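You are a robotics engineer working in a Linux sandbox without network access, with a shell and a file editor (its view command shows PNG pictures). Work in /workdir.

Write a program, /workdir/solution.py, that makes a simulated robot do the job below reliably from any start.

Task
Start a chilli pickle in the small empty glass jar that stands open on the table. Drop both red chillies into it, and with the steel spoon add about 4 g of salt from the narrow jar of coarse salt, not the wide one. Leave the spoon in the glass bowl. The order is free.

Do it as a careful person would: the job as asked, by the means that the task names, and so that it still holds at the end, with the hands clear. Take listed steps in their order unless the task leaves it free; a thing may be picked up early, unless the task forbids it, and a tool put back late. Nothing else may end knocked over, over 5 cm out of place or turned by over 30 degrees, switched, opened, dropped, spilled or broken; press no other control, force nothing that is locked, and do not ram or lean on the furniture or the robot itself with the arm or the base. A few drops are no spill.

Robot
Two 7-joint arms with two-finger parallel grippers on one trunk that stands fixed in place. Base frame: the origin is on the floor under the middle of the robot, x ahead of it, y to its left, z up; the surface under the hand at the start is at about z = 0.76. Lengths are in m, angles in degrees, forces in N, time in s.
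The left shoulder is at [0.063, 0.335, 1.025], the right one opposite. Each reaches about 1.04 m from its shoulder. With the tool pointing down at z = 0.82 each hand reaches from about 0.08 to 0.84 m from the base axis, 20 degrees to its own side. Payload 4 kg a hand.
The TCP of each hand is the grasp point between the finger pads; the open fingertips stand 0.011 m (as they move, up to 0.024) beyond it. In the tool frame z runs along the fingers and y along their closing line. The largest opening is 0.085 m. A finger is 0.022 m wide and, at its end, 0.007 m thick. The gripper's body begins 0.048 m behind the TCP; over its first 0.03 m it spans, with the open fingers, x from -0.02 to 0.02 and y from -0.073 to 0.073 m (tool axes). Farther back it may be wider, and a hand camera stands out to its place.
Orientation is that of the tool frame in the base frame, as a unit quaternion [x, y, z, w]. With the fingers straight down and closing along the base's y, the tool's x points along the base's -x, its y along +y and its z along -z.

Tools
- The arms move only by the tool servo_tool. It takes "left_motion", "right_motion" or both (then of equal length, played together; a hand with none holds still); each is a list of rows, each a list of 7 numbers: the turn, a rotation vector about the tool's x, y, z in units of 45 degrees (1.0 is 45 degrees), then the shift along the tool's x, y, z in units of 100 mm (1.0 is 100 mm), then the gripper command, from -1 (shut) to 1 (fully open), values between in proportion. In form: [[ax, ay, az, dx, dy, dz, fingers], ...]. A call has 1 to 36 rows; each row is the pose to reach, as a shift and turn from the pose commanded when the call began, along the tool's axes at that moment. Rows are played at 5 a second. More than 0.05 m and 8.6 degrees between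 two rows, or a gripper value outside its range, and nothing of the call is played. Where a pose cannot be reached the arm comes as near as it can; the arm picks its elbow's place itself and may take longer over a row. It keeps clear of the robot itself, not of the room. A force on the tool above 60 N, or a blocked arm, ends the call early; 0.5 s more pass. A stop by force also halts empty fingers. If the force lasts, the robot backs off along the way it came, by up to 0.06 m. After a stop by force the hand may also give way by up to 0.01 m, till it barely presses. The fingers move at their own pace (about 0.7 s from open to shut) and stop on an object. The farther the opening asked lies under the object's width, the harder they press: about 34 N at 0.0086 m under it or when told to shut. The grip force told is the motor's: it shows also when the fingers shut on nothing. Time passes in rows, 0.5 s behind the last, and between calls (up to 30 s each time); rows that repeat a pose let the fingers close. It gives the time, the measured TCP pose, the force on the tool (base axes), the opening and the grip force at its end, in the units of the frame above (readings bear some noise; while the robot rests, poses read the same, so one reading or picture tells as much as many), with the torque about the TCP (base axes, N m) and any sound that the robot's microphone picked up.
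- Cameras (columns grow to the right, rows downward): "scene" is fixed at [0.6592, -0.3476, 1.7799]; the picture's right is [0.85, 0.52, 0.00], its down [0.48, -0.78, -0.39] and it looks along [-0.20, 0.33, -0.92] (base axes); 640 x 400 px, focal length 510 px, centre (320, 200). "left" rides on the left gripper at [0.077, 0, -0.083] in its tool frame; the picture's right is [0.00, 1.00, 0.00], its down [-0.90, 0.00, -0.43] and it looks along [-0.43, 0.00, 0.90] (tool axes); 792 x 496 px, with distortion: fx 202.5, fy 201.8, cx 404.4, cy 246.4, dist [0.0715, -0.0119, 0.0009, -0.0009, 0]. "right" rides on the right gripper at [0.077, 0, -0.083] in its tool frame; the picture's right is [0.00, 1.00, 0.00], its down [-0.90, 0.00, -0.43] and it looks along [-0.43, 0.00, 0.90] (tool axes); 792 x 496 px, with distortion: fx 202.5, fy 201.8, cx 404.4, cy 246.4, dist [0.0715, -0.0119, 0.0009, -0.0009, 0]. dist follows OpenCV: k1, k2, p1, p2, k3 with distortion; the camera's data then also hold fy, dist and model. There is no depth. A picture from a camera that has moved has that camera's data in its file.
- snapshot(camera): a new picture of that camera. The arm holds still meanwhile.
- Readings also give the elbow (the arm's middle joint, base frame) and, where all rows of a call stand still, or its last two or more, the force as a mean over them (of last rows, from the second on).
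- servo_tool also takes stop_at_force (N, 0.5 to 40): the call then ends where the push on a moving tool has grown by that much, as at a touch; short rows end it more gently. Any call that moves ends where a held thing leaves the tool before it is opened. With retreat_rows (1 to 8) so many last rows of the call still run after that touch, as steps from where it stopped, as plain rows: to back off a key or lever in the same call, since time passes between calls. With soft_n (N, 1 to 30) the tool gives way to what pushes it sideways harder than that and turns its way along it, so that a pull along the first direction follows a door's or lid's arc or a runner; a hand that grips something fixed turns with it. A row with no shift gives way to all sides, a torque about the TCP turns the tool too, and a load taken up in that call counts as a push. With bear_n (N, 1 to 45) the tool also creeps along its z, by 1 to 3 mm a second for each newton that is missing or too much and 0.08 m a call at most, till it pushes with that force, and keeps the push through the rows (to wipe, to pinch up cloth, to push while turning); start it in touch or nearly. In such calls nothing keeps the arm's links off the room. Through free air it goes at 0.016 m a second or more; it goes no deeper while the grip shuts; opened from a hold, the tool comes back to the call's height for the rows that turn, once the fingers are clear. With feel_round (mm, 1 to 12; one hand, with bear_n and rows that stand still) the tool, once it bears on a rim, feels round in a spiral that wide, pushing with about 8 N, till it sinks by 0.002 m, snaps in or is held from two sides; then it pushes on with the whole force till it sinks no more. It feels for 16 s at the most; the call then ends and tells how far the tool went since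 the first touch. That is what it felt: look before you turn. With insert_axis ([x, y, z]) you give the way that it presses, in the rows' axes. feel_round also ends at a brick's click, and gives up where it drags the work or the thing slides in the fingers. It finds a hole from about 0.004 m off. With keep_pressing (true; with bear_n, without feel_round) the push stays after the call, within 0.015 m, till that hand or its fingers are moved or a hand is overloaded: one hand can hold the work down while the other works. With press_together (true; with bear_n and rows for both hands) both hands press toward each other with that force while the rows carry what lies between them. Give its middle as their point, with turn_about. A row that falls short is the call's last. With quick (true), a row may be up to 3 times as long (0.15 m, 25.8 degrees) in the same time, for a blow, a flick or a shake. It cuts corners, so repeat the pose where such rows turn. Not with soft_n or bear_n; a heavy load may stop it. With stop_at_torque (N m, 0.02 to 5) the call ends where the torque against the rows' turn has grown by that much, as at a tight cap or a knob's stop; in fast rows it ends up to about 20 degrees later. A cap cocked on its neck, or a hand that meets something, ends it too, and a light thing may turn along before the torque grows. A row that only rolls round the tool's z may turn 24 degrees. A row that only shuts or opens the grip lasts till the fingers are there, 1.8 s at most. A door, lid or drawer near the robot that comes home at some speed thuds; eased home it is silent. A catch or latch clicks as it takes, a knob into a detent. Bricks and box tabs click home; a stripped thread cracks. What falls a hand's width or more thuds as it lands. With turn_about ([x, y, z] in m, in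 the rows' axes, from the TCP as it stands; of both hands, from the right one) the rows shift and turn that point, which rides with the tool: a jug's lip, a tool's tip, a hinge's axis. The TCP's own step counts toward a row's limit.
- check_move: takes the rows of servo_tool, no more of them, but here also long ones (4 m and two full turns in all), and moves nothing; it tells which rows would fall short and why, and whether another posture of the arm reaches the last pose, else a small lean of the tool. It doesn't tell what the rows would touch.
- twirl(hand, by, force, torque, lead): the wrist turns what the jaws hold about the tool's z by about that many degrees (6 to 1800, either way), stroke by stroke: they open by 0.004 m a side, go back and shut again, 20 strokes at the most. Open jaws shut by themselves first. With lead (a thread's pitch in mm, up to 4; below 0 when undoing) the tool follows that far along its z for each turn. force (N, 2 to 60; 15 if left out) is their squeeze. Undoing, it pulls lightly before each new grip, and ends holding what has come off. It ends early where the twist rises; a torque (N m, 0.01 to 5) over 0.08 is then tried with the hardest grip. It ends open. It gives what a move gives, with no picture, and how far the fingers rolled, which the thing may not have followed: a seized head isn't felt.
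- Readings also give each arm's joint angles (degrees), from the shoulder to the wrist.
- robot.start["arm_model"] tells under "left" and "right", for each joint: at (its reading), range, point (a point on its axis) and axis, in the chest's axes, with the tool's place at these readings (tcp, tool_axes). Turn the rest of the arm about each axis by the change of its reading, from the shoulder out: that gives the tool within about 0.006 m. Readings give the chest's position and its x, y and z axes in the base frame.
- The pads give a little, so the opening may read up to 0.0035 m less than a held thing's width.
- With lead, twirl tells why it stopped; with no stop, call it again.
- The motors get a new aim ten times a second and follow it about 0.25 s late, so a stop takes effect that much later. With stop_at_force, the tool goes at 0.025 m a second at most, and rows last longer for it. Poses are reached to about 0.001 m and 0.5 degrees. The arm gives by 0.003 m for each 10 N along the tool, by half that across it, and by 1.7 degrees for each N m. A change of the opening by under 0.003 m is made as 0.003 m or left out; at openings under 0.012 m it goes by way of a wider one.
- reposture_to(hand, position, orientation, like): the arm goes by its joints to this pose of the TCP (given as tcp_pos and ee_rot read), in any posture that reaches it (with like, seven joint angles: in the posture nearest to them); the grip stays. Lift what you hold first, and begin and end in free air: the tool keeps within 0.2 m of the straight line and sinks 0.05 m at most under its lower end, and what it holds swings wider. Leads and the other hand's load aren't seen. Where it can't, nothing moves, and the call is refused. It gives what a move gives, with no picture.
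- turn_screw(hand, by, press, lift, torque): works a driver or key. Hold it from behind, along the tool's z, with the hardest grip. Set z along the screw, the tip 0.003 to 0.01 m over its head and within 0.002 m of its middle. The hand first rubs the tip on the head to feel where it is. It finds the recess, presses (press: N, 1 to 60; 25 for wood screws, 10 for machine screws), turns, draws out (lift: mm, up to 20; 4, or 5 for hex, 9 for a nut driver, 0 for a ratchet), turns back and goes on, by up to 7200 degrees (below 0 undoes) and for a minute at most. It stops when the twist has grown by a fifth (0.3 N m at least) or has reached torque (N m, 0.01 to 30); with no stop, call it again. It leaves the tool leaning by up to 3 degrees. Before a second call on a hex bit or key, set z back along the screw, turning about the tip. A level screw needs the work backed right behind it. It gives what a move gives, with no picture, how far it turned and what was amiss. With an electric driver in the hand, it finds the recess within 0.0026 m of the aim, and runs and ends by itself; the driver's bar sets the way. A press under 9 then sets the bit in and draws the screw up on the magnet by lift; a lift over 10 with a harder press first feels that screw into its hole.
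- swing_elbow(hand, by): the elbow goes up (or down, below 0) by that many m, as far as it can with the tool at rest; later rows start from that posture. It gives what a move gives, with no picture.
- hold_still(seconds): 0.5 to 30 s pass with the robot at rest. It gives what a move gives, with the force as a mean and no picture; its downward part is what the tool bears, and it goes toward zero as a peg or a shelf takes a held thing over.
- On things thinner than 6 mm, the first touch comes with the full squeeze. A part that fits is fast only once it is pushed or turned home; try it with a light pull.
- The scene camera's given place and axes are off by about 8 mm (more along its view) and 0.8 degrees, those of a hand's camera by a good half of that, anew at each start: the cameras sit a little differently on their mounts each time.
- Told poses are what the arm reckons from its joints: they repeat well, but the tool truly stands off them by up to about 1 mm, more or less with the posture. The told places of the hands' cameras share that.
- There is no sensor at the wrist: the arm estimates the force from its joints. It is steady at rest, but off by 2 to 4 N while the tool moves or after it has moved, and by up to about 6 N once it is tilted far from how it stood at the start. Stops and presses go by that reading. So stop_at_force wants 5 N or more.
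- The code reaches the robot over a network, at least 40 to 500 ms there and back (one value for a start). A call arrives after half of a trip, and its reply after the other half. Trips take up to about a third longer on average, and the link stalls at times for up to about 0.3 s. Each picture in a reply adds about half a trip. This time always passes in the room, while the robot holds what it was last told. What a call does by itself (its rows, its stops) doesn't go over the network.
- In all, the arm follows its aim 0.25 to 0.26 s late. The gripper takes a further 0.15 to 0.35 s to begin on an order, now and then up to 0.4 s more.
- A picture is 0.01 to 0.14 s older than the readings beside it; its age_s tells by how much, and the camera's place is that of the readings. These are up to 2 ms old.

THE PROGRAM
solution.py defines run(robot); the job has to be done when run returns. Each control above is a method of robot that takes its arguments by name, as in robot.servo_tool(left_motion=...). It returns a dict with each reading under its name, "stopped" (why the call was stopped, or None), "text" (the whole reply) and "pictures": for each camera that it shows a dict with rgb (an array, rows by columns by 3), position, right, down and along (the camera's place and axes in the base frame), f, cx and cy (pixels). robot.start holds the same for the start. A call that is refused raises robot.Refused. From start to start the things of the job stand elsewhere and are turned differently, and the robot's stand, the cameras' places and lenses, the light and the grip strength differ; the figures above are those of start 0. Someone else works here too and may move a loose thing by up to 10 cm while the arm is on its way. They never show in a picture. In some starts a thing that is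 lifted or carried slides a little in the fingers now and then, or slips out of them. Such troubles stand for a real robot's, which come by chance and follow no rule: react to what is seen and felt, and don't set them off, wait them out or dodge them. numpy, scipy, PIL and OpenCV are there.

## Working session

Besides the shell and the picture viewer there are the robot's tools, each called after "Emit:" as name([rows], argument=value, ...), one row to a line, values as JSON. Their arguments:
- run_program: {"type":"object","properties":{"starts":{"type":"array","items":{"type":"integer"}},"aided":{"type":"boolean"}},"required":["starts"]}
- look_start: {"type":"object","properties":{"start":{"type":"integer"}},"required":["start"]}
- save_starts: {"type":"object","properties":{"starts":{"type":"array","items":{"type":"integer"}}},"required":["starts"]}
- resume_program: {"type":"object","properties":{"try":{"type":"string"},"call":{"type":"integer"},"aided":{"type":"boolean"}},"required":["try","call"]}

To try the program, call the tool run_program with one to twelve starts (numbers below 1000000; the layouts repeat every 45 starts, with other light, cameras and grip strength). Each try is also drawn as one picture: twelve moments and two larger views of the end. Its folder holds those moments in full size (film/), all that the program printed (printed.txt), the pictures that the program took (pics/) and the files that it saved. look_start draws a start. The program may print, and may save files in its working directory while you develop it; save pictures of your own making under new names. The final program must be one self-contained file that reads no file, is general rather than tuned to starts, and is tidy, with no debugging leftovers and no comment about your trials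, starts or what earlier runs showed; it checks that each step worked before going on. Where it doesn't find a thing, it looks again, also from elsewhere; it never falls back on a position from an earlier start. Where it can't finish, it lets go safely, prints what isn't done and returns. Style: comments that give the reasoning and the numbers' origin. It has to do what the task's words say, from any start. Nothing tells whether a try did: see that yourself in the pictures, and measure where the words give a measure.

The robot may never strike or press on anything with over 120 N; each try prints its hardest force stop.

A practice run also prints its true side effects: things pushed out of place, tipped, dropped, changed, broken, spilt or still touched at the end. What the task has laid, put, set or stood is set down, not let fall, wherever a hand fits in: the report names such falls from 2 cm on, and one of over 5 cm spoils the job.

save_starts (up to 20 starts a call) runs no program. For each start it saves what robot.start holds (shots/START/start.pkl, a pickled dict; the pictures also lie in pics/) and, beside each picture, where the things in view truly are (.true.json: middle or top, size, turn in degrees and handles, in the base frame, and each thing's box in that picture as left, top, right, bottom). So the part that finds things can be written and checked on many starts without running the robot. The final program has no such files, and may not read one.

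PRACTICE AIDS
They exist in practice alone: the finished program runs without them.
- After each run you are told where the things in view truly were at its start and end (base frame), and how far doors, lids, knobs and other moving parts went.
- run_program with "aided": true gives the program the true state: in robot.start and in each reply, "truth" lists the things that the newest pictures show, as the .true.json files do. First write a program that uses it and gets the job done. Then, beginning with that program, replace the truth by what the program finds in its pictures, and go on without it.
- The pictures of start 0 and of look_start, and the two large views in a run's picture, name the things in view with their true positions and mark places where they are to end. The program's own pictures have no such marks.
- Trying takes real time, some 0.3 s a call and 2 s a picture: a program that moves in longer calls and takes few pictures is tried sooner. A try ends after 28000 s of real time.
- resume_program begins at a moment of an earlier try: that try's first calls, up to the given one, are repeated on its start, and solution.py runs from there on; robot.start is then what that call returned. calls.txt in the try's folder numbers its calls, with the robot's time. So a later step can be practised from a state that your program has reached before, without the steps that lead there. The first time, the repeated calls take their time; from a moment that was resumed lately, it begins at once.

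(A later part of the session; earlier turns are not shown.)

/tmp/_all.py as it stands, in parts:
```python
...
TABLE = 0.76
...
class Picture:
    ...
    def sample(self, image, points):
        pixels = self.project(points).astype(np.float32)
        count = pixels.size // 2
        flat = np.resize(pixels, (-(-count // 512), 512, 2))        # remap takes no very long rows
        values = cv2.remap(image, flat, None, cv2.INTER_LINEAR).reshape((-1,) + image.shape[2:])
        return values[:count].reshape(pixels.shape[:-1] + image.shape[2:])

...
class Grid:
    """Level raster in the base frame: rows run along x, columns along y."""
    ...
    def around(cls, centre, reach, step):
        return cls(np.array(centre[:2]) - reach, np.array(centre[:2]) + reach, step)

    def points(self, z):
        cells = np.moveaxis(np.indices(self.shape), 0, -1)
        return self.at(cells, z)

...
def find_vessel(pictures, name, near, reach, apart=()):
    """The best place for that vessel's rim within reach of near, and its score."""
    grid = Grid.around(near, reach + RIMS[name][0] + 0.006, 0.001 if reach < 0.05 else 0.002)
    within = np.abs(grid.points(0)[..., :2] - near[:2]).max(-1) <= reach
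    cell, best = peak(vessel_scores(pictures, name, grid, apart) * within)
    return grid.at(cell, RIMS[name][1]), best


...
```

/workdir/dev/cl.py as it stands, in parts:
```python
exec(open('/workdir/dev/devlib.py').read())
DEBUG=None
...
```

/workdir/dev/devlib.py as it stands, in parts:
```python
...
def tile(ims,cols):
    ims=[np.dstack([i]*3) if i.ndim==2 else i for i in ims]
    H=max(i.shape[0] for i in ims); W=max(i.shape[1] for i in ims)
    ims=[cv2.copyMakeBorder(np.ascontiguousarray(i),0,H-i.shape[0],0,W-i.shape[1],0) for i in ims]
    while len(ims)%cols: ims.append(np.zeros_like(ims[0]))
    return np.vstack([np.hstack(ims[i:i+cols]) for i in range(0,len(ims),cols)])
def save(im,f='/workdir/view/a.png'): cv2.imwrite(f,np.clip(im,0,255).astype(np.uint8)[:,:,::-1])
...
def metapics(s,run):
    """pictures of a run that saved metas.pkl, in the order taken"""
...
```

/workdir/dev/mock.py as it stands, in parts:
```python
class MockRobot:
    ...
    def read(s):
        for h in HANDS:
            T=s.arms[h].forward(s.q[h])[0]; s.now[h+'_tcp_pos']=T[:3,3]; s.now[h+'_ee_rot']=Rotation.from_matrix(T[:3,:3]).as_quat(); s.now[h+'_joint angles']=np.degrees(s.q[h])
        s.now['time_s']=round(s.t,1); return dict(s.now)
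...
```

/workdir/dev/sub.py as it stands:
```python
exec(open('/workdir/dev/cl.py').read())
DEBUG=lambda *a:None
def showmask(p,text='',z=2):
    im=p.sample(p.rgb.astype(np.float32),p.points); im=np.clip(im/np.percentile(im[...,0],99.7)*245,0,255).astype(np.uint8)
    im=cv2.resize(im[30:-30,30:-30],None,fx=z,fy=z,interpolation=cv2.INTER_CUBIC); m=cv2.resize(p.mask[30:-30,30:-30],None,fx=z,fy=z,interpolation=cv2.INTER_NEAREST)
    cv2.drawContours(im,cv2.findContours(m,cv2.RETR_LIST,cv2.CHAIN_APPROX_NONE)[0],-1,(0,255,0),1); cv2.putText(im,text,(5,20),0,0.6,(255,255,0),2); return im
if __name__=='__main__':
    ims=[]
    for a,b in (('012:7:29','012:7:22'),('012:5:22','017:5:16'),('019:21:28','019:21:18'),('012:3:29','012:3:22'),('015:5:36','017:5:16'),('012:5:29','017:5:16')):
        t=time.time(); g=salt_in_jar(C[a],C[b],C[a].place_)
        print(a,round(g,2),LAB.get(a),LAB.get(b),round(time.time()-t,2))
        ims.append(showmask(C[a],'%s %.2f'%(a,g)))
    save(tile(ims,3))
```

```bash
cd /workdir && grep -v -E "      pic|held spoon|held jar|camera in|cand" runs/021_start29/log.txt | cut -c1-190 | head -100; grep -n -B3 -A3 "blocked" runs/021_start29/moves.txt | cut -c1-300
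```

```text
salt jar [0.8707 0.1845 0.8835] 0.46
glass bowl [0.6378 0.2067 0.8114] 0.52
empty jar [0.7827 0.0472 0.878 ] 0.53
   spoon [6.8462 6.6242 0.0579 0.0004] 0.54
STEP look over the table 16.3
   check glass bowl [0.6375 0.2075 0.8114] [-0.0003  0.0008  0.    ] 0.62 dip 83 [[0.638, 0.208, 0.787]]
   spoon [ 5.985   6.341   0.0608 -0.0013] 0.32
   grasp left spoon 0.0129 32.3 [-2.3, 0.9, 0.8] 35.9
   elbow right [-0.04   0.026  0.018] [ 36.  46. -12. 128.  -6. -61.  10.] (np.float64(0.0008257708340410432), np.float64(0.2116499520812095)) 56.1
   check glass bowl [0.6383 0.2068 0.8114] [ 0.0007 -0.0007  0.    ] 0.62 dip 39 [[0.638, 0.208, 0.787]]
   spoon [216.6022   6.7471   0.0587   0.0003] 0.35
   grasp right spoon 0.0015 25.9 [2.9, -0.3, 1.4] 61.6
   elbow right [0.025 0.148 0.036] [-18.  48. -11. 102. -87.  76.  59.] (np.float64(0.0006331272108466255), np.float64(0.25763742886457)) 70.5
   check salt jar [0.8709 0.1848 0.8835] [0.0002 0.0003 0.    ] 0.73 dip 40 [[0.871, 0.185, 0.821]]
   check salt jar [0.8709 0.1843 0.8835] [ 0.0001 -0.0004  0.    ] 0.56 dip 33 [[0.871, 0.185, 0.821]]
   grasp left salt jar 0.0752 32.7 [-2.3, 0.8, -1.7] 83.8
   stations [0.2 0.8 1.  1.  1.1 1.2] [0.7  0.1  1.03] 0
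   top view [0.7826 0.0452 0.878 ] 0.5 [[0.783, 0.048, 0.819]]
   LOAD False 0.0 103.8
   LOAD True 3.69 109.2
   scooped 0.072 heap 0.0647
   elbow right [0.001 0.099 0.029] [  -2.   68.   -8.   76. -110.   87.   59.] (np.float64(0.0006011153338999087), np.float64(0.030662050535090295)) 115.5
   check empty jar [0.7827 0.0422 0.878 ] [ 0.0001 -0.003   0.    ] 0.53 dip 31 [[0.783, 0.048, 0.819]]
   check empty jar [0.7828 0.0432 0.878 ] [0.0001 0.0011 0.    ] 0.63 dip 35 [[0.783, 0.048, 0.819]]
   top view [0.7953 0.049  0.878 ] 0.76 [[0.796, 0.052, 0.819]]
   top view [0.7963 0.0504 0.878 ] 0.51 [[0.797, 0.053, 0.819]]
   counted 4.53 trust 0.67
   SALT load 3.69 spooned 3.69 total 4.25 128.1
STEP add the salt 128.1
   LATE left 0.0044 0.3 147.0
   set down True None [-0.0003145   0.00066031  0.00235131] [-2.7, 2.8, 0.1]
   LATE left 0.005 0.6 153.2
   check salt jar [0.8711 0.1846 0.8835] [ 0.0004 -0.0004 -0.0014] 0.76 dip 40 [[0.871, 0.185, 0.821]]
STEP put the salt jar back 156.0
   check glass bowl [0.6402 0.2073 0.8114] [0.002  0.0005 0.    ] 0.59 dip 36 [[0.64, 0.211, 0.787]]
   check glass bowl [0.6407 0.2104 0.8114] [0.0004 0.0031 0.    ] 0.64 dip 40 [[0.64, 0.211, 0.787]]
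   spoon [237.4688  -0.2211   0.0599   0.0003] 0.34
STEP leave the spoon in the glass bowl 173.5
   pinch plans [(np.float64(11.0), 'left'), (np.float64(9.0), 'right')]
   pod [ 0.2484 -0.1105  0.7645] [] (0.0, (-1, 0, 0)) [[0.318, 0.094, 0.763], [0.246, -0.108, 0.764], [0.509, -0.153, 0.764]]
   pinch plans [(np.float64(8.8), 'left'), (np.float64(11.7), 'right')]
   pod [0.3168 0.0974 0.7645] [array([0.3181, 0.0962, 0.7645])] (0.0, (-1, 0, 0)) [[0.318, 0.094, 0.763], [0.246, -0.108, 0.764]]
   grasp left chilli 0.0091 33.1 [-2.1, 0.8, 3.2] 195.5
   check empty jar [0.7899 0.0619 0.878 ] [-0.0064  0.0115  0.    ] 0.15 dip 56 [[0.798, 0.081, 0.819]]
   wider [0.797  0.0803 0.878 ] 0.62
   check empty jar [0.7979 0.0801 0.878 ] [ 0.0009 -0.0002  0.    ] 0.63 dip 61 [[0.799, 0.081, 0.819]]
   check empty jar [0.8083 0.0855 0.878 ] [0.0104 0.0054 0.    ] 0.63 dip 64 [[0.809, 0.085, 0.819]]
   check empty jar [0.8095 0.0861 0.878 ] [0.0011 0.0006 0.    ] 0.61 dip 60 [[0.81, 0.086, 0.819]]
   check empty jar [0.8206 0.0974 0.878 ] [0.0111 0.0113 0.    ] 0.48 dip 66 [[0.833, 0.095, 0.819]]
   check empty jar [0.832  0.0958 0.878 ] [ 0.0115 -0.0016  0.    ] 0.63 dip 65 [[0.834, 0.096, 0.819]]
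   check empty jar [0.8349 0.0961 0.878 ] [0.0029 0.0003 0.    ] 0.77 dip 62 [[0.836, 0.096, 0.819]]
   dropped 0 171 [[0.836, 0.092, 0.796], [0.246, -0.108, 0.764], [0.508, -0.285, 0.763], [0.509, -0.223, 0.763]]
   pinch plans [(np.float64(11.1), 'left'), (np.float64(9.0), 'right')]
   pod [ 0.2506 -0.1137  0.7645] [] (0.0, (1, 0, 0)) [[0.849, 0.097, 0.796], [0.246, -0.108, 0.764], [0.509, -0.153, 0.764]]
   pinch plans [(np.float64(11.1), 'left'), (np.float64(9.0), 'right')]
   pod [ 0.2507 -0.1147  0.7645] [] (0.0, (1, 0, 0)) [[0.849, 0.097, 0.796], [0.246, -0.108, 0.764], [0.509, -0.153, 0.764]]
   pinch plans [(np.float64(11.1), 'left'), (np.float64(8.9), 'right')]
   pod [ 0.2505 -0.1163  0.7645] [array([ 0.2522, -0.1124,  0.7645])] (0.0, (1, 0, 0)) [[0.849, 0.097, 0.796], [0.246, -0.108, 0.764], [0.509, -0.153, 0.764]]
   grasp right chilli 0.0099 33.0 [-0.6, 0.7, -0.7] 326.7
   check empty jar [0.8462 0.1004 0.878 ] [0.0113 0.0043 0.    ] 0.64 dip 56 [[0.848, 0.101, 0.819]]
   check empty jar [0.8468 0.1006 0.878 ] [0.0005 0.0002 0.    ] 0.65 dip 54 [[0.848, 0.101, 0.819]]
   check empty jar [0.8479 0.1002 0.878 ] [ 0.0011 -0.0004  0.    ] 0.54 dip 62 [[0.848, 0.101, 0.819]]
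   check empty jar [0.847 0.1   0.878] [-0.0009 -0.0002  0.    ] 0.76 dip 65 [[0.848, 0.101, 0.819]]
   dropped 0 538 [[0.849, 0.097, 0.796], [0.847, 0.108, 0.799]]
STEP drop both red chillies in 343.1
   check salt jar [0.8709 0.1844 0.8835] [-0.0001 -0.0002  0.    ] 0.79 dip 64 [[0.871, 0.185, 0.821]]
   trail salt jar [1. 1. 0.] 0.0014 [[0.871, 0.185, 0.821]]
   check empty jar [0.8475 0.1009 0.878 ] [0.0005 0.0009 0.    ] 0.49 dip 62 [[0.848, 0.101, 0.819]]
   trail empty jar [14.  2. 30.  1. 12.  1. 16. 12.  3. 12.  1.  1.  1.  1.] 0.0867 [[0.848, 0.101, 0.819]]
   check empty jar [0.8486 0.1015 0.878 ] [0.0012 0.0006 0.    ] 0.68 dip 76 [[0.848, 0.101, 0.819]]
   grasp left empty jar 0.0057 31.3 [-1.8, 1.8, -1.3] 356.1
   LATE left 0.006 0.7 358.6
   LATE left 0.0046 0.7 363.0
MISHAP the left hand was stopped (stopped in row 5 (left hand): the arm was blocked (hand on the other arm); the commanded pose is now the measured one) 367.9 stopped in row 5 (left hand): t
   LATE left 0.0063 0.6 368.8
   LATE left 0.0041 1.2 369.9
   LATE left 0.0073 1.3 375.4
   LATE left 0.0064 1.3 376.6
   check salt jar [0.8705 0.1842 0.8835] [-0.0004 -0.0003  0.    ] 0.78 dip 65 [[0.871, 0.185, 0.821]]
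   trail salt jar [1. 1. 0. 0.] 0.0014 [[0.871, 0.185, 0.821]]
   check empty jar [0.7951 0.0617 0.878 ] [ 0.0116  0.0114 -0.0048] 0.12 dip 65 [[0.784, 0.049, 0.819]]
   wider [0.7458 0.0211 0.878 ] 0.18
   again empty jar [ 0.5036 -0.2297  0.    ] 0.0 [[0.784, 0.049, 0.819]]
   again empty jar [ 0.7886 -0.0362  0.    ] 0.1 [[0.784, 0.049, 0.819]]
   again empty jar [0.7837 0.048  0.    ] 0.5 [[0.784, 0.049, 0.819]]
   check empty jar [0.7833 0.0483 0.878 ] [-0.0002  0.      0.    ] 0.22 dip 62 [[0.784, 0.049, 0.819]]
   wider [0.7689 0.0207 0.878 ] 0.28
   again empty jar [ 0.5035 -0.2318  0.    ] 0.0 [[0.784, 0.049, 0.819]]
   again empty jar [ 0.8592 -0.0063  0.    ] 0.1 [[0.784, 0.049, 0.819]]
   again empty jar [0.7835 0.0484 0.    ] 0.57 [[0.784, 0.049, 0.819]]
   check empty jar [0.7836 0.0485 0.878 ] [-0.0002  0.0004  0.    ] 0.12 dip 65 [[0.784, 0.049, 0.819]]
   wider [0.7565 0.0263 0.878 ] 0.17
   trail empty jar [14.  2. 30.  1. 12.  1. 16. 12.  3. 12.  1.  1.  1.  1.  1. 83.  2.  0.] 0.005 [[0.784, 0.049, 0.819]]
STEP leave the jars where they stood 397.7
STEP clear the hands 397.7
140-361.0 servo_tool ['bring_back', 'mind_the_jars', 'insist'] ('left', 3, [0.807, 0.0756, 0.8913], [-2, 59, -20, 60, -31, 37, 74], 0.0053, [-0.6, 8.1, -1.6]) None ["left joints allow a turn about the tool's z of: [150.0, -260.0]"]
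141-363.0 servo_tool ['fingers', 'release', 'bring_back'] ('left', 1, [0.8072, 0.0771, 0.8931], [-3, 59, -21, 61, -32, 36, 75], 0.0562, [-1.3, 6.6, -0.2]) None ["left joints allow a turn about the tool's z of: [150.0, -260.0]"]
142-364.1 hold_still ['fingers', 'release', 'bring_back'] ('left', 0, [0.8072, 0.0771, 0.8932], [-3, 59, -21, 61, -32, 36, 75], 0.0562, [-1.3, 6.5, -0.4]) ('right', 0, [0.8043, 0.0717, 0.9891], [24, 48, -7, 78, -12, -12, 17], 0.0851, [2.6, -3.2, 1.0]) None []
143:366.3 servo_tool ['bring_back', 'mind_the_jars', 'insist'] ('left', 5, [0.7905, 0.0882, 0.9369], [-3, 55, -18, 58, -29, 46, 68], 0.0559, [-2.2, 3.3, -3.6]) stopped in row 5 (left hand): the arm was blocked (hand on the other arm); the commanded pose is now the measured one ["left joints allow a 
144-367.9 hold_still ['bring_back', 'mind_the_jars', 'insist'] ('left', 0, [0.7911, 0.0888, 0.9375], [-3, 55, -18, 58, -29, 46, 67], 0.0562, [-1.7, 2.2, -1.3]) ('right', 0, [0.8049, 0.074, 1.0062], [22, 48, -10, 78, -11, -11, 16], 0.0851, [4.1, 1.1, 1.6]) None ['stops so far: 1']
145-368.8 servo_tool ['rise', 'bring_back', 'mind_the_jars'] ('left', 1, [0.7908, 0.0895, 0.9537], [-3, 54, -18, 57, -29, 48, 66], 0.0562, [-0.1, 4.8, -12.2]) None ["left joints allow a turn about the tool's z of: [150.0, -250.0]", 'stops so far: 1']
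146-369.9 hold_still ['rise', 'bring_back', 'mind_the_jars'] ('left', 0, [0.7916, 0.0884, 0.956], [-3, 54, -19, 58, -29, 47, 67], 0.0562, [-0.9, 5.9, -10.4]) ('right', 0, [0.8071, 0.0721, 1.0196], [21, 47, -11, 77, -10, -9, 16], 0.0851, [2.8, -3.5, 13.7]) None ['stops so far: 1']
```

```bash
cd /workdir && python3 -c "import mujoco" ; cat dev/cnt.py; for s in 21 28 0 4 6 47; do echo "== $s"; grep -E "LOAD|shed|scooped|counted|SALT|top view|trail|STEP add|MISHAP|BARRED" runs/021_start$s/log.txt | cut -c1-150 | tr '\n' ';' | sed 's/   */ /g'; echo; done
```

```text
# cnt.py COLS run:start ... : count pictures with the program's mask (left: plain, right: outlined)
exec(open('/workdir/dev/sub.py').read().split("if __name__")[0])
cols=int(sys.argv[1]); ims=[]; Z=float(os.environ.get('Z',2))
for a in sys.argv[2:]:
    run,s,*only=a.split(':'); P=[p for p in metapics(int(s),run) if p.tag=='count']
    bare=None
    for p in P:
        place,score=find_vessel([p],'empty jar',p.m['places']['empty jar'],0.04)
        if np.linalg.norm((p.eye-place)[:2])>0.022 or score<0.35: continue
        if bare is None: bare,stood=p,place; continue
        if only and (str(p.k) not in only) and not (only==['last'] and p is P[-1]): continue
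        g=salt_in_jar(p,bare,place); t='%s:%s:%d %.2f moved %.0f'%(run,s,p.k,g,1000*np.linalg.norm(place-stood)); print(t)
        if os.environ.get('PLAIN'): p.mask=p.mask*0
        ims.append(showmask(p,t,Z))
save(tile(ims,cols))
== 21
 top view [ 0.6851 -0.1838 0.878 ] 0.69 [[0.684, -0.184, 0.819]]; LOAD False 0.0 112.3; LOAD True 2.88 118.3; scooped 0.072 heap 0.0663; top view [ 0.6847 -0.1841 0.878 ] 0.73 [[0.684, -0.184, 0.819]]; counted 3.47 trust 0.85; SALT load 2.88 spooned 2.88 total 3.38 141.1; LOAD False 0.0 154.8; LOAD True 1.2 160.4; scooped 0.0674 heap 0.065; LOAD False 0.66 166.1; shed 50.49300851983977; top view [ 0.6852 -0.1839 0.878 ] 0.77 [[0.684, -0.184, 0.819]]; counted 4.63 trust 0.85; SALT load 0.66 spooned 3.54 total 4.54 185.3;STEP add the salt 185.3; trail salt jar [0. 0. 0.] 0.0008 [[0.847, 0.328, 0.821]]; trail empty jar [1. 1. 1. 1. 1. 1. 0. 0. 0. 0. 0.] 0.0005 [[0.684, -0.184, 0.819]];
== 28
 top view [ 0.6438 -0.0605 0.878 ] 0.63 [[0.644, -0.06, 0.819]]; LOAD False 0.0 141.4; LOAD True 2.96 147.1; scooped 0.072 heap 0.0661; top view [ 0.6439 -0.0608 0.878 ] 0.63 [[0.644, -0.06, 0.819]]; counted 3.02 trust 0.85; SALT load 2.96 spooned 2.96 total 3.01 163.8; LOAD False 0.01 172.1; LOAD True 2.06 177.8; scooped 0.0679 heap 0.0638; LOAD False 0.0 183.2; shed 49.21837315352741; LOAD True 0.39 188.9; scooped 0.0656 heap 0.0648; LOAD True 1.16 194.6; scooped 0.0662 heap 0.0642; LOAD False 0.38 200.1; shed 49.21837315352741; LOAD True 1.06 205.8; scooped 0.0656 heap 0.0639; top view [ 0.6439 -0.0606 0.878 ] 0.63 [[0.644, -0.06, 0.819]]; counted 3.40 trust 0.85; SALT load 1.06 spooned 4.03 total 3.50 222.4; LOAD False 0.02 323.6; LOAD True 2.02 329.3; scooped 0.0647 heap 0.0607; LOAD False 0.04 334.6; shed 50.91293765052355; LOAD True 0.0 340.1; scooped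 0.0615 heap 0.0626; LOAD True 0.31 345.6; scooped 0.0634 heap 0.0628; top view [ 0.644 -0.0608 0.878 ] 0.62 [[0.644, -0.06, 0.819]]; counted 3.52 trust 0.85; SALT load 0.31 spooned 4.34 total 3.57 362.6; LOAD False 0.01 371.3; LOAD True 0.45 376.8; scooped 0.0636 heap 0.0627; top view [ 0.6442 -0.0608 0.878 ] 0.59 [[0.644, -0.06, 0.819]]; counted 3.89 trust 0.85; SALT load 0.45 spooned 4.79 total 3.91 393.8;STEP add the salt 393.8; trail salt jar [2. 0. 0.] 0.0016 [[0.976, 0.25, 0.821]]; trail empty jar [0. 1. 1. 0. 1. 1. 0. 1. 1. 0. 1. 1. 0. 1. 0. 0. 0.] 0.0004 [[0.644, -0.06, 0.819]];
== 0
 top view [ 0.6278 -0.1451 0.878 ] 0.74 [[0.629, -0.146, 0.819]]; LOAD False 0.0 98.0; LOAD True 1.85 103.1; scooped 0.072 heap 0.0684; LOAD True 4.36 108.3; scooped 0.073 heap 0.0662; LOAD False 0.64 113.1; shed 40.91; LOAD True 5.21 118.3; scooped 0.0721 heap 0.0623; LOAD False 2.35 123.0; shed 40.91; LOAD True 3.94 128.2; scooped 0.0665 heap 0.061; LOAD False 2.1 133.0; shed 40.91; LOAD True 3.24 138.2; scooped 0.0654 heap 0.061; top view [ 0.6279 -0.1454 0.878 ] 0.71 [[0.629, -0.146, 0.819]]; counted 4.13 trust 0.85; SALT load 3.24 spooned 3.24 total 4.00 158.9;STEP add the salt 158.9; trail salt jar [1. 1. 0.] 0.0017 [[0.82, 0.039, 0.821]]; trail empty jar [1. 3. 1. 1. 0. 1. 1. 1.] 0.0025 [[0.629, -0.146, 0.819]];
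== 4
 top view [0.6632 0.0854 0.878 ] 0.76 [[0.664, 0.085, 0.819]]; LOAD False 0.0 117.6; LOAD True 4.06 123.7; scooped 0.072 heap 0.0639; LOAD False 1.51 129.3; shed 40.91; LOAD True 3.63 135.2; scooped 0.069 heap 0.0632; top view [0.6637 0.1019 0.878 ] 0.76 [[0.665, 0.102, 0.819]]; top view [0.6641 0.1039 0.878 ] 0.79 [[0.665, 0.104, 0.819]]; counted 3.52 trust 0.60; SALT load 3.63 spooned 3.63 total 3.57 157.4; LOAD False 0.0 166.6; LOAD True 0.9 172.5; scooped 0.064 heap 0.0622; LOAD False 0.29 178.3; shed 51.0; top view [0.6428 0.1403 0.878 ] 0.74 [[0.644, 0.14, 0.819]]; counted 9.11 trust 0.00; SALT load 0.29 spooned 3.92 total 3.86 197.3;STEP add the salt 197.3; BARRED right the right arm cannot change its posture (it found no way there; nothing moved) None;MISHAP the right arm cannot change its posture (it found no way there; nothing moved) 240.0 None [array([0.52, 0.33, 1.05]), array([ 0.598, -0.124, 1; BARRED right the right arm cannot change its posture (it found no way there; nothing moved) None;MISHAP the right arm cannot change its posture (it found no way there; nothing moved) 251.6 None [array([0.52, 0.33, 1.05]), array([ 0.596, -0.122, 1; BARRED right the right arm cannot change its posture (it found no way there; nothing moved) None;MISHAP the right arm cannot change its posture (it found no way there; nothing moved) 263.1 None [array([0.52, 0.33, 1.05]), array([ 0.595, -0.123, 1; trail salt jar [1. 1. 1.] 0.0023 [[0.982, 0.263, 0.821]]; trail empty jar [17. 2. 28. 0. 2. 12. 36. 1. 6. 0. 3. 2. 0. 2. 1. 1.] 0.1005 [[0.602, 0.164, 0.819]];
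== 6
 top view [ 0.7853 -0.0364 0.878 ] 0.6 [[0.783, -0.034, 0.819]]; LOAD False 0.0 108.4; LOAD True 2.89 113.7; scooped 0.072 heap 0.0663; top view [ 0.7947 -0.0269 0.878 ] 0.57 [[0.792, -0.024, 0.819]]; top view [ 0.7981 -0.0252 0.878 ] 0.66 [[0.796, -0.023, 0.819]]; counted 3.00 trust 0.62; SALT load 2.89 spooned 2.89 total 2.96 130.7; LOAD False 0.0 140.0; LOAD True 0.73 145.1; scooped 0.0682 heap 0.0667; top view [0.8488 0.0012 0.878 ] 0.49 [[0.847, 0.004, 0.819]]; counted 4.30 trust 0.00; SALT load 0.73 spooned 3.61 total 3.69 169.0;STEP add the salt 169.0; trail salt jar [1. 1. 1.] 0.0017 [[0.954, 0.12, 0.821]]; trail empty jar [11. 4. 58. 1. 1. 0. 3. 1. 0. 1. 1. 1. 1.] 0.0731 [[0.847, 0.004, 0.819]];
== 47
 top view [ 0.6866 -0.0624 0.878 ] 0.63 [[0.686, -0.063, 0.819]]; LOAD False 0.07 121.3; LOAD True 3.61 127.3; scooped 0.072 heap 0.0648; top view [ 0.6835 -0.0506 0.878 ] 0.6 [[0.683, -0.051, 0.819]]; counted 4.05 trust 0.71; SALT load 3.61 spooned 3.61 total 3.93 148.5;STEP add the salt 148.5; trail salt jar [0. 1. 1.] 0.0007 [[0.927, 0.122, 0.821]]; trail empty jar [12. 63. 1. 3. 2. 8. 0. 3. 5. 2. 5. 1.] 0.0723 [[0.649, 0.0, 0.819]];
```

```bash
cd /workdir && PLAIN=1 Z=1.6 python3 dev/cnt.py 3 021:29 021:4 021:6 021:47 && cp view/a.png view/b.png && PLAIN=1 Z=2 python3 dev/cnt.py 3 021:21:last 021:28:last 021:0
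```

```text
021:29:21 4.53 moved 15
021:4:23 3.52 moved 18
021:4:32 9.11 moved 59
021:6:21 3.00 moved 17
021:6:32 4.30 moved 74
021:47:20 4.05 moved 12
021:21:28 4.63 moved 0
021:28:68 3.89 moved 0
021:0:27 4.13 moved 0
```

View /workdir/view/b.png

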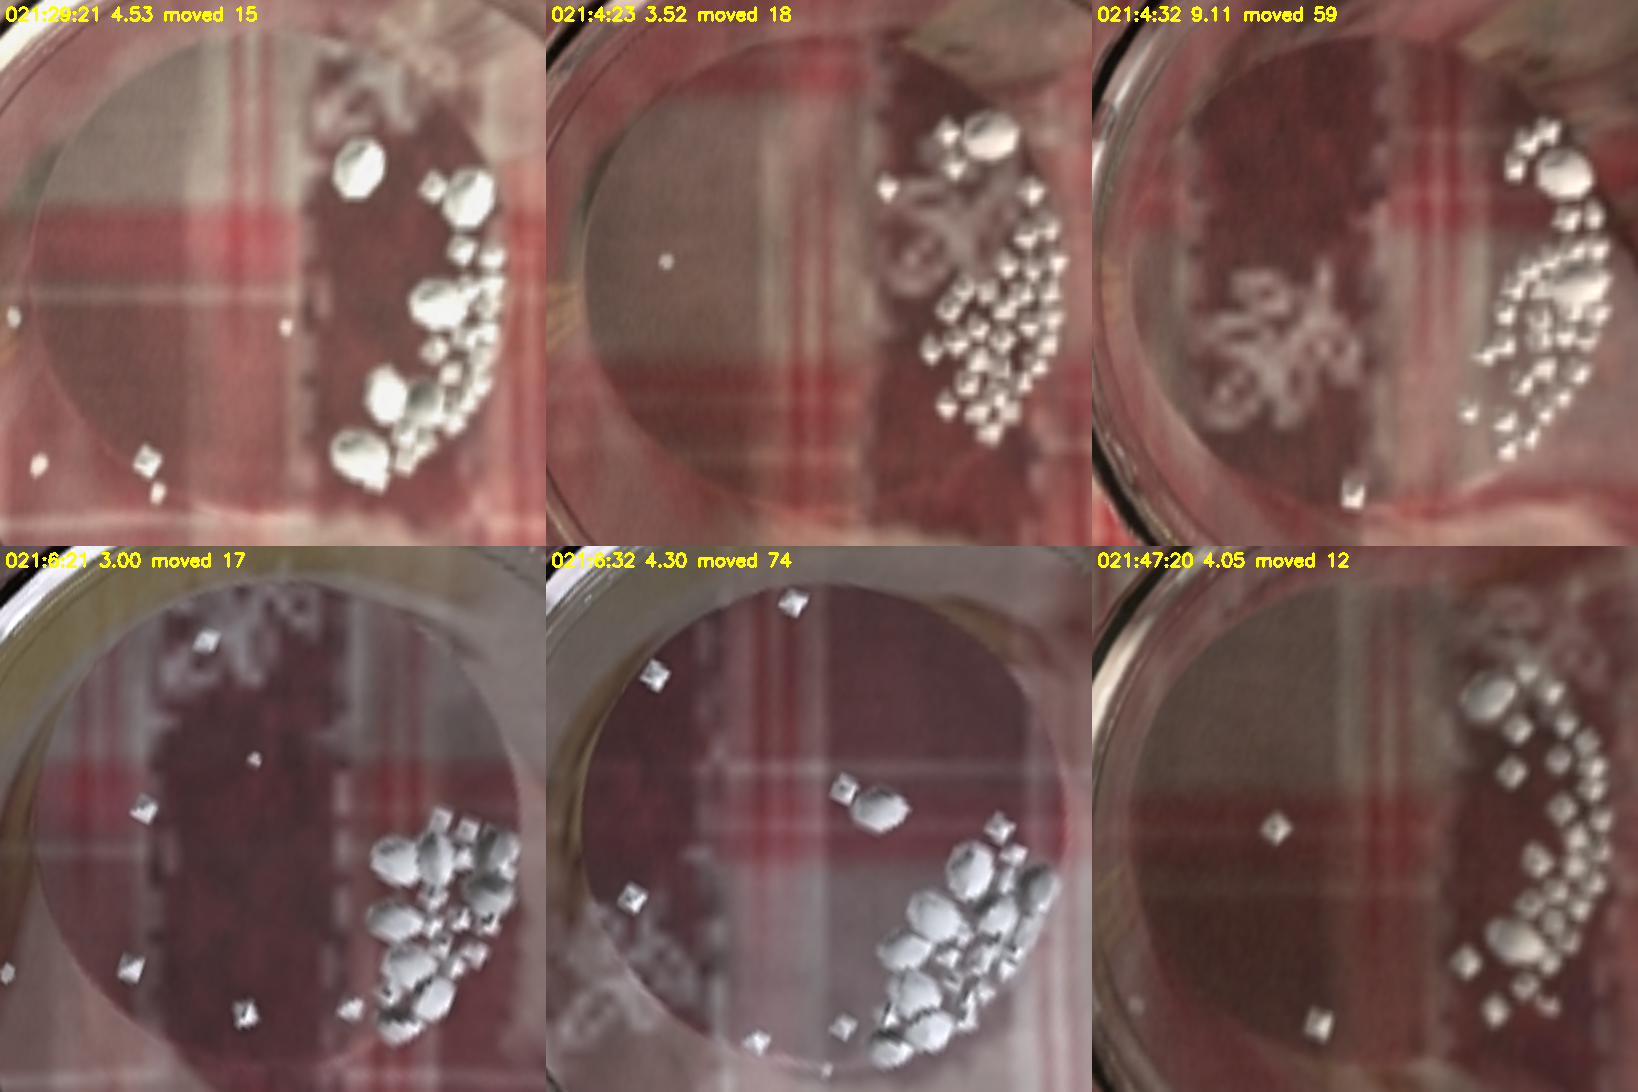

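View /workdir/view/a.png

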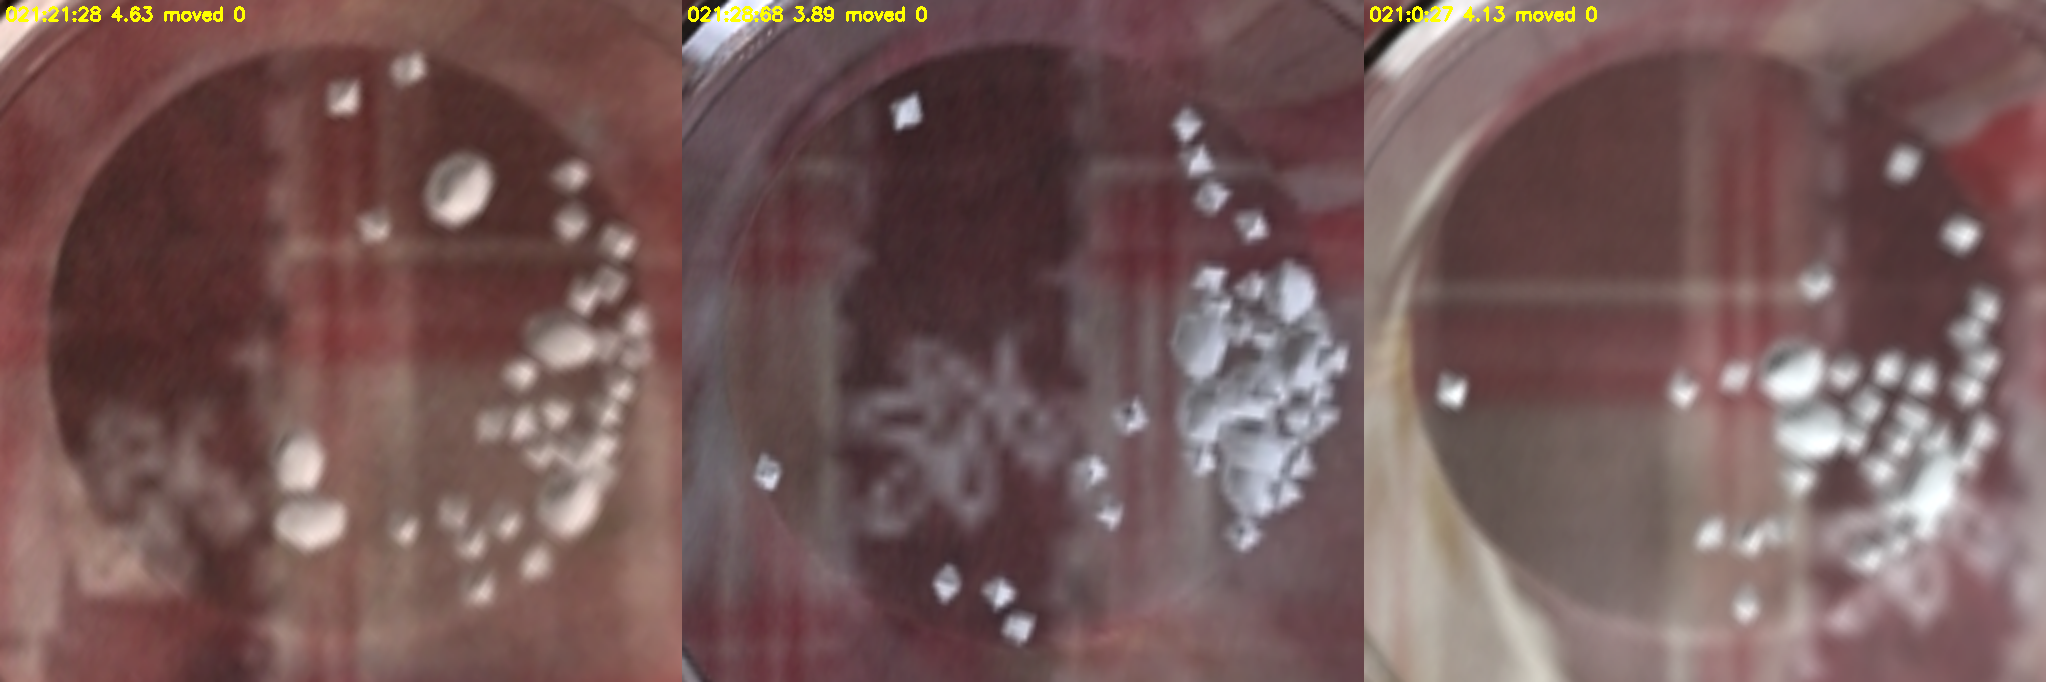

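```bash
cd /workdir && cat > /tmp/dots.py <<'E'
exec(open('/workdir/dev/devlib.py').read())
ims=[]
for s in map(int,sys.argv[2:]):
    P=[p for p in metapics(s,sys.argv[1]) if p.tag=='count'][:3]
    c=find_vessel([P[0]],'empty jar',P[0].m['places']['empty jar'],0.04)[0]
    g=Grid.around(c,0.06,0.00025); pts=g.points(TABLE)
    for p in P+[P[-1]]*(3-len(P)):
        im=p.sample(p.rgb,pts).astype(np.float32); im=np.clip(im*200/np.percentile(im,98),0,255).astype(np.uint8).copy()
        cv2.putText(im,'%d:%d t%.1f'%(s,p.k,p.m['time']),(5,20),0,0.6,(255,255,0),2); ims.append(im)
save(tile(ims,3))
E
python3 /tmp/dots.py 021 29 4 6
```

```text
(no output)
```

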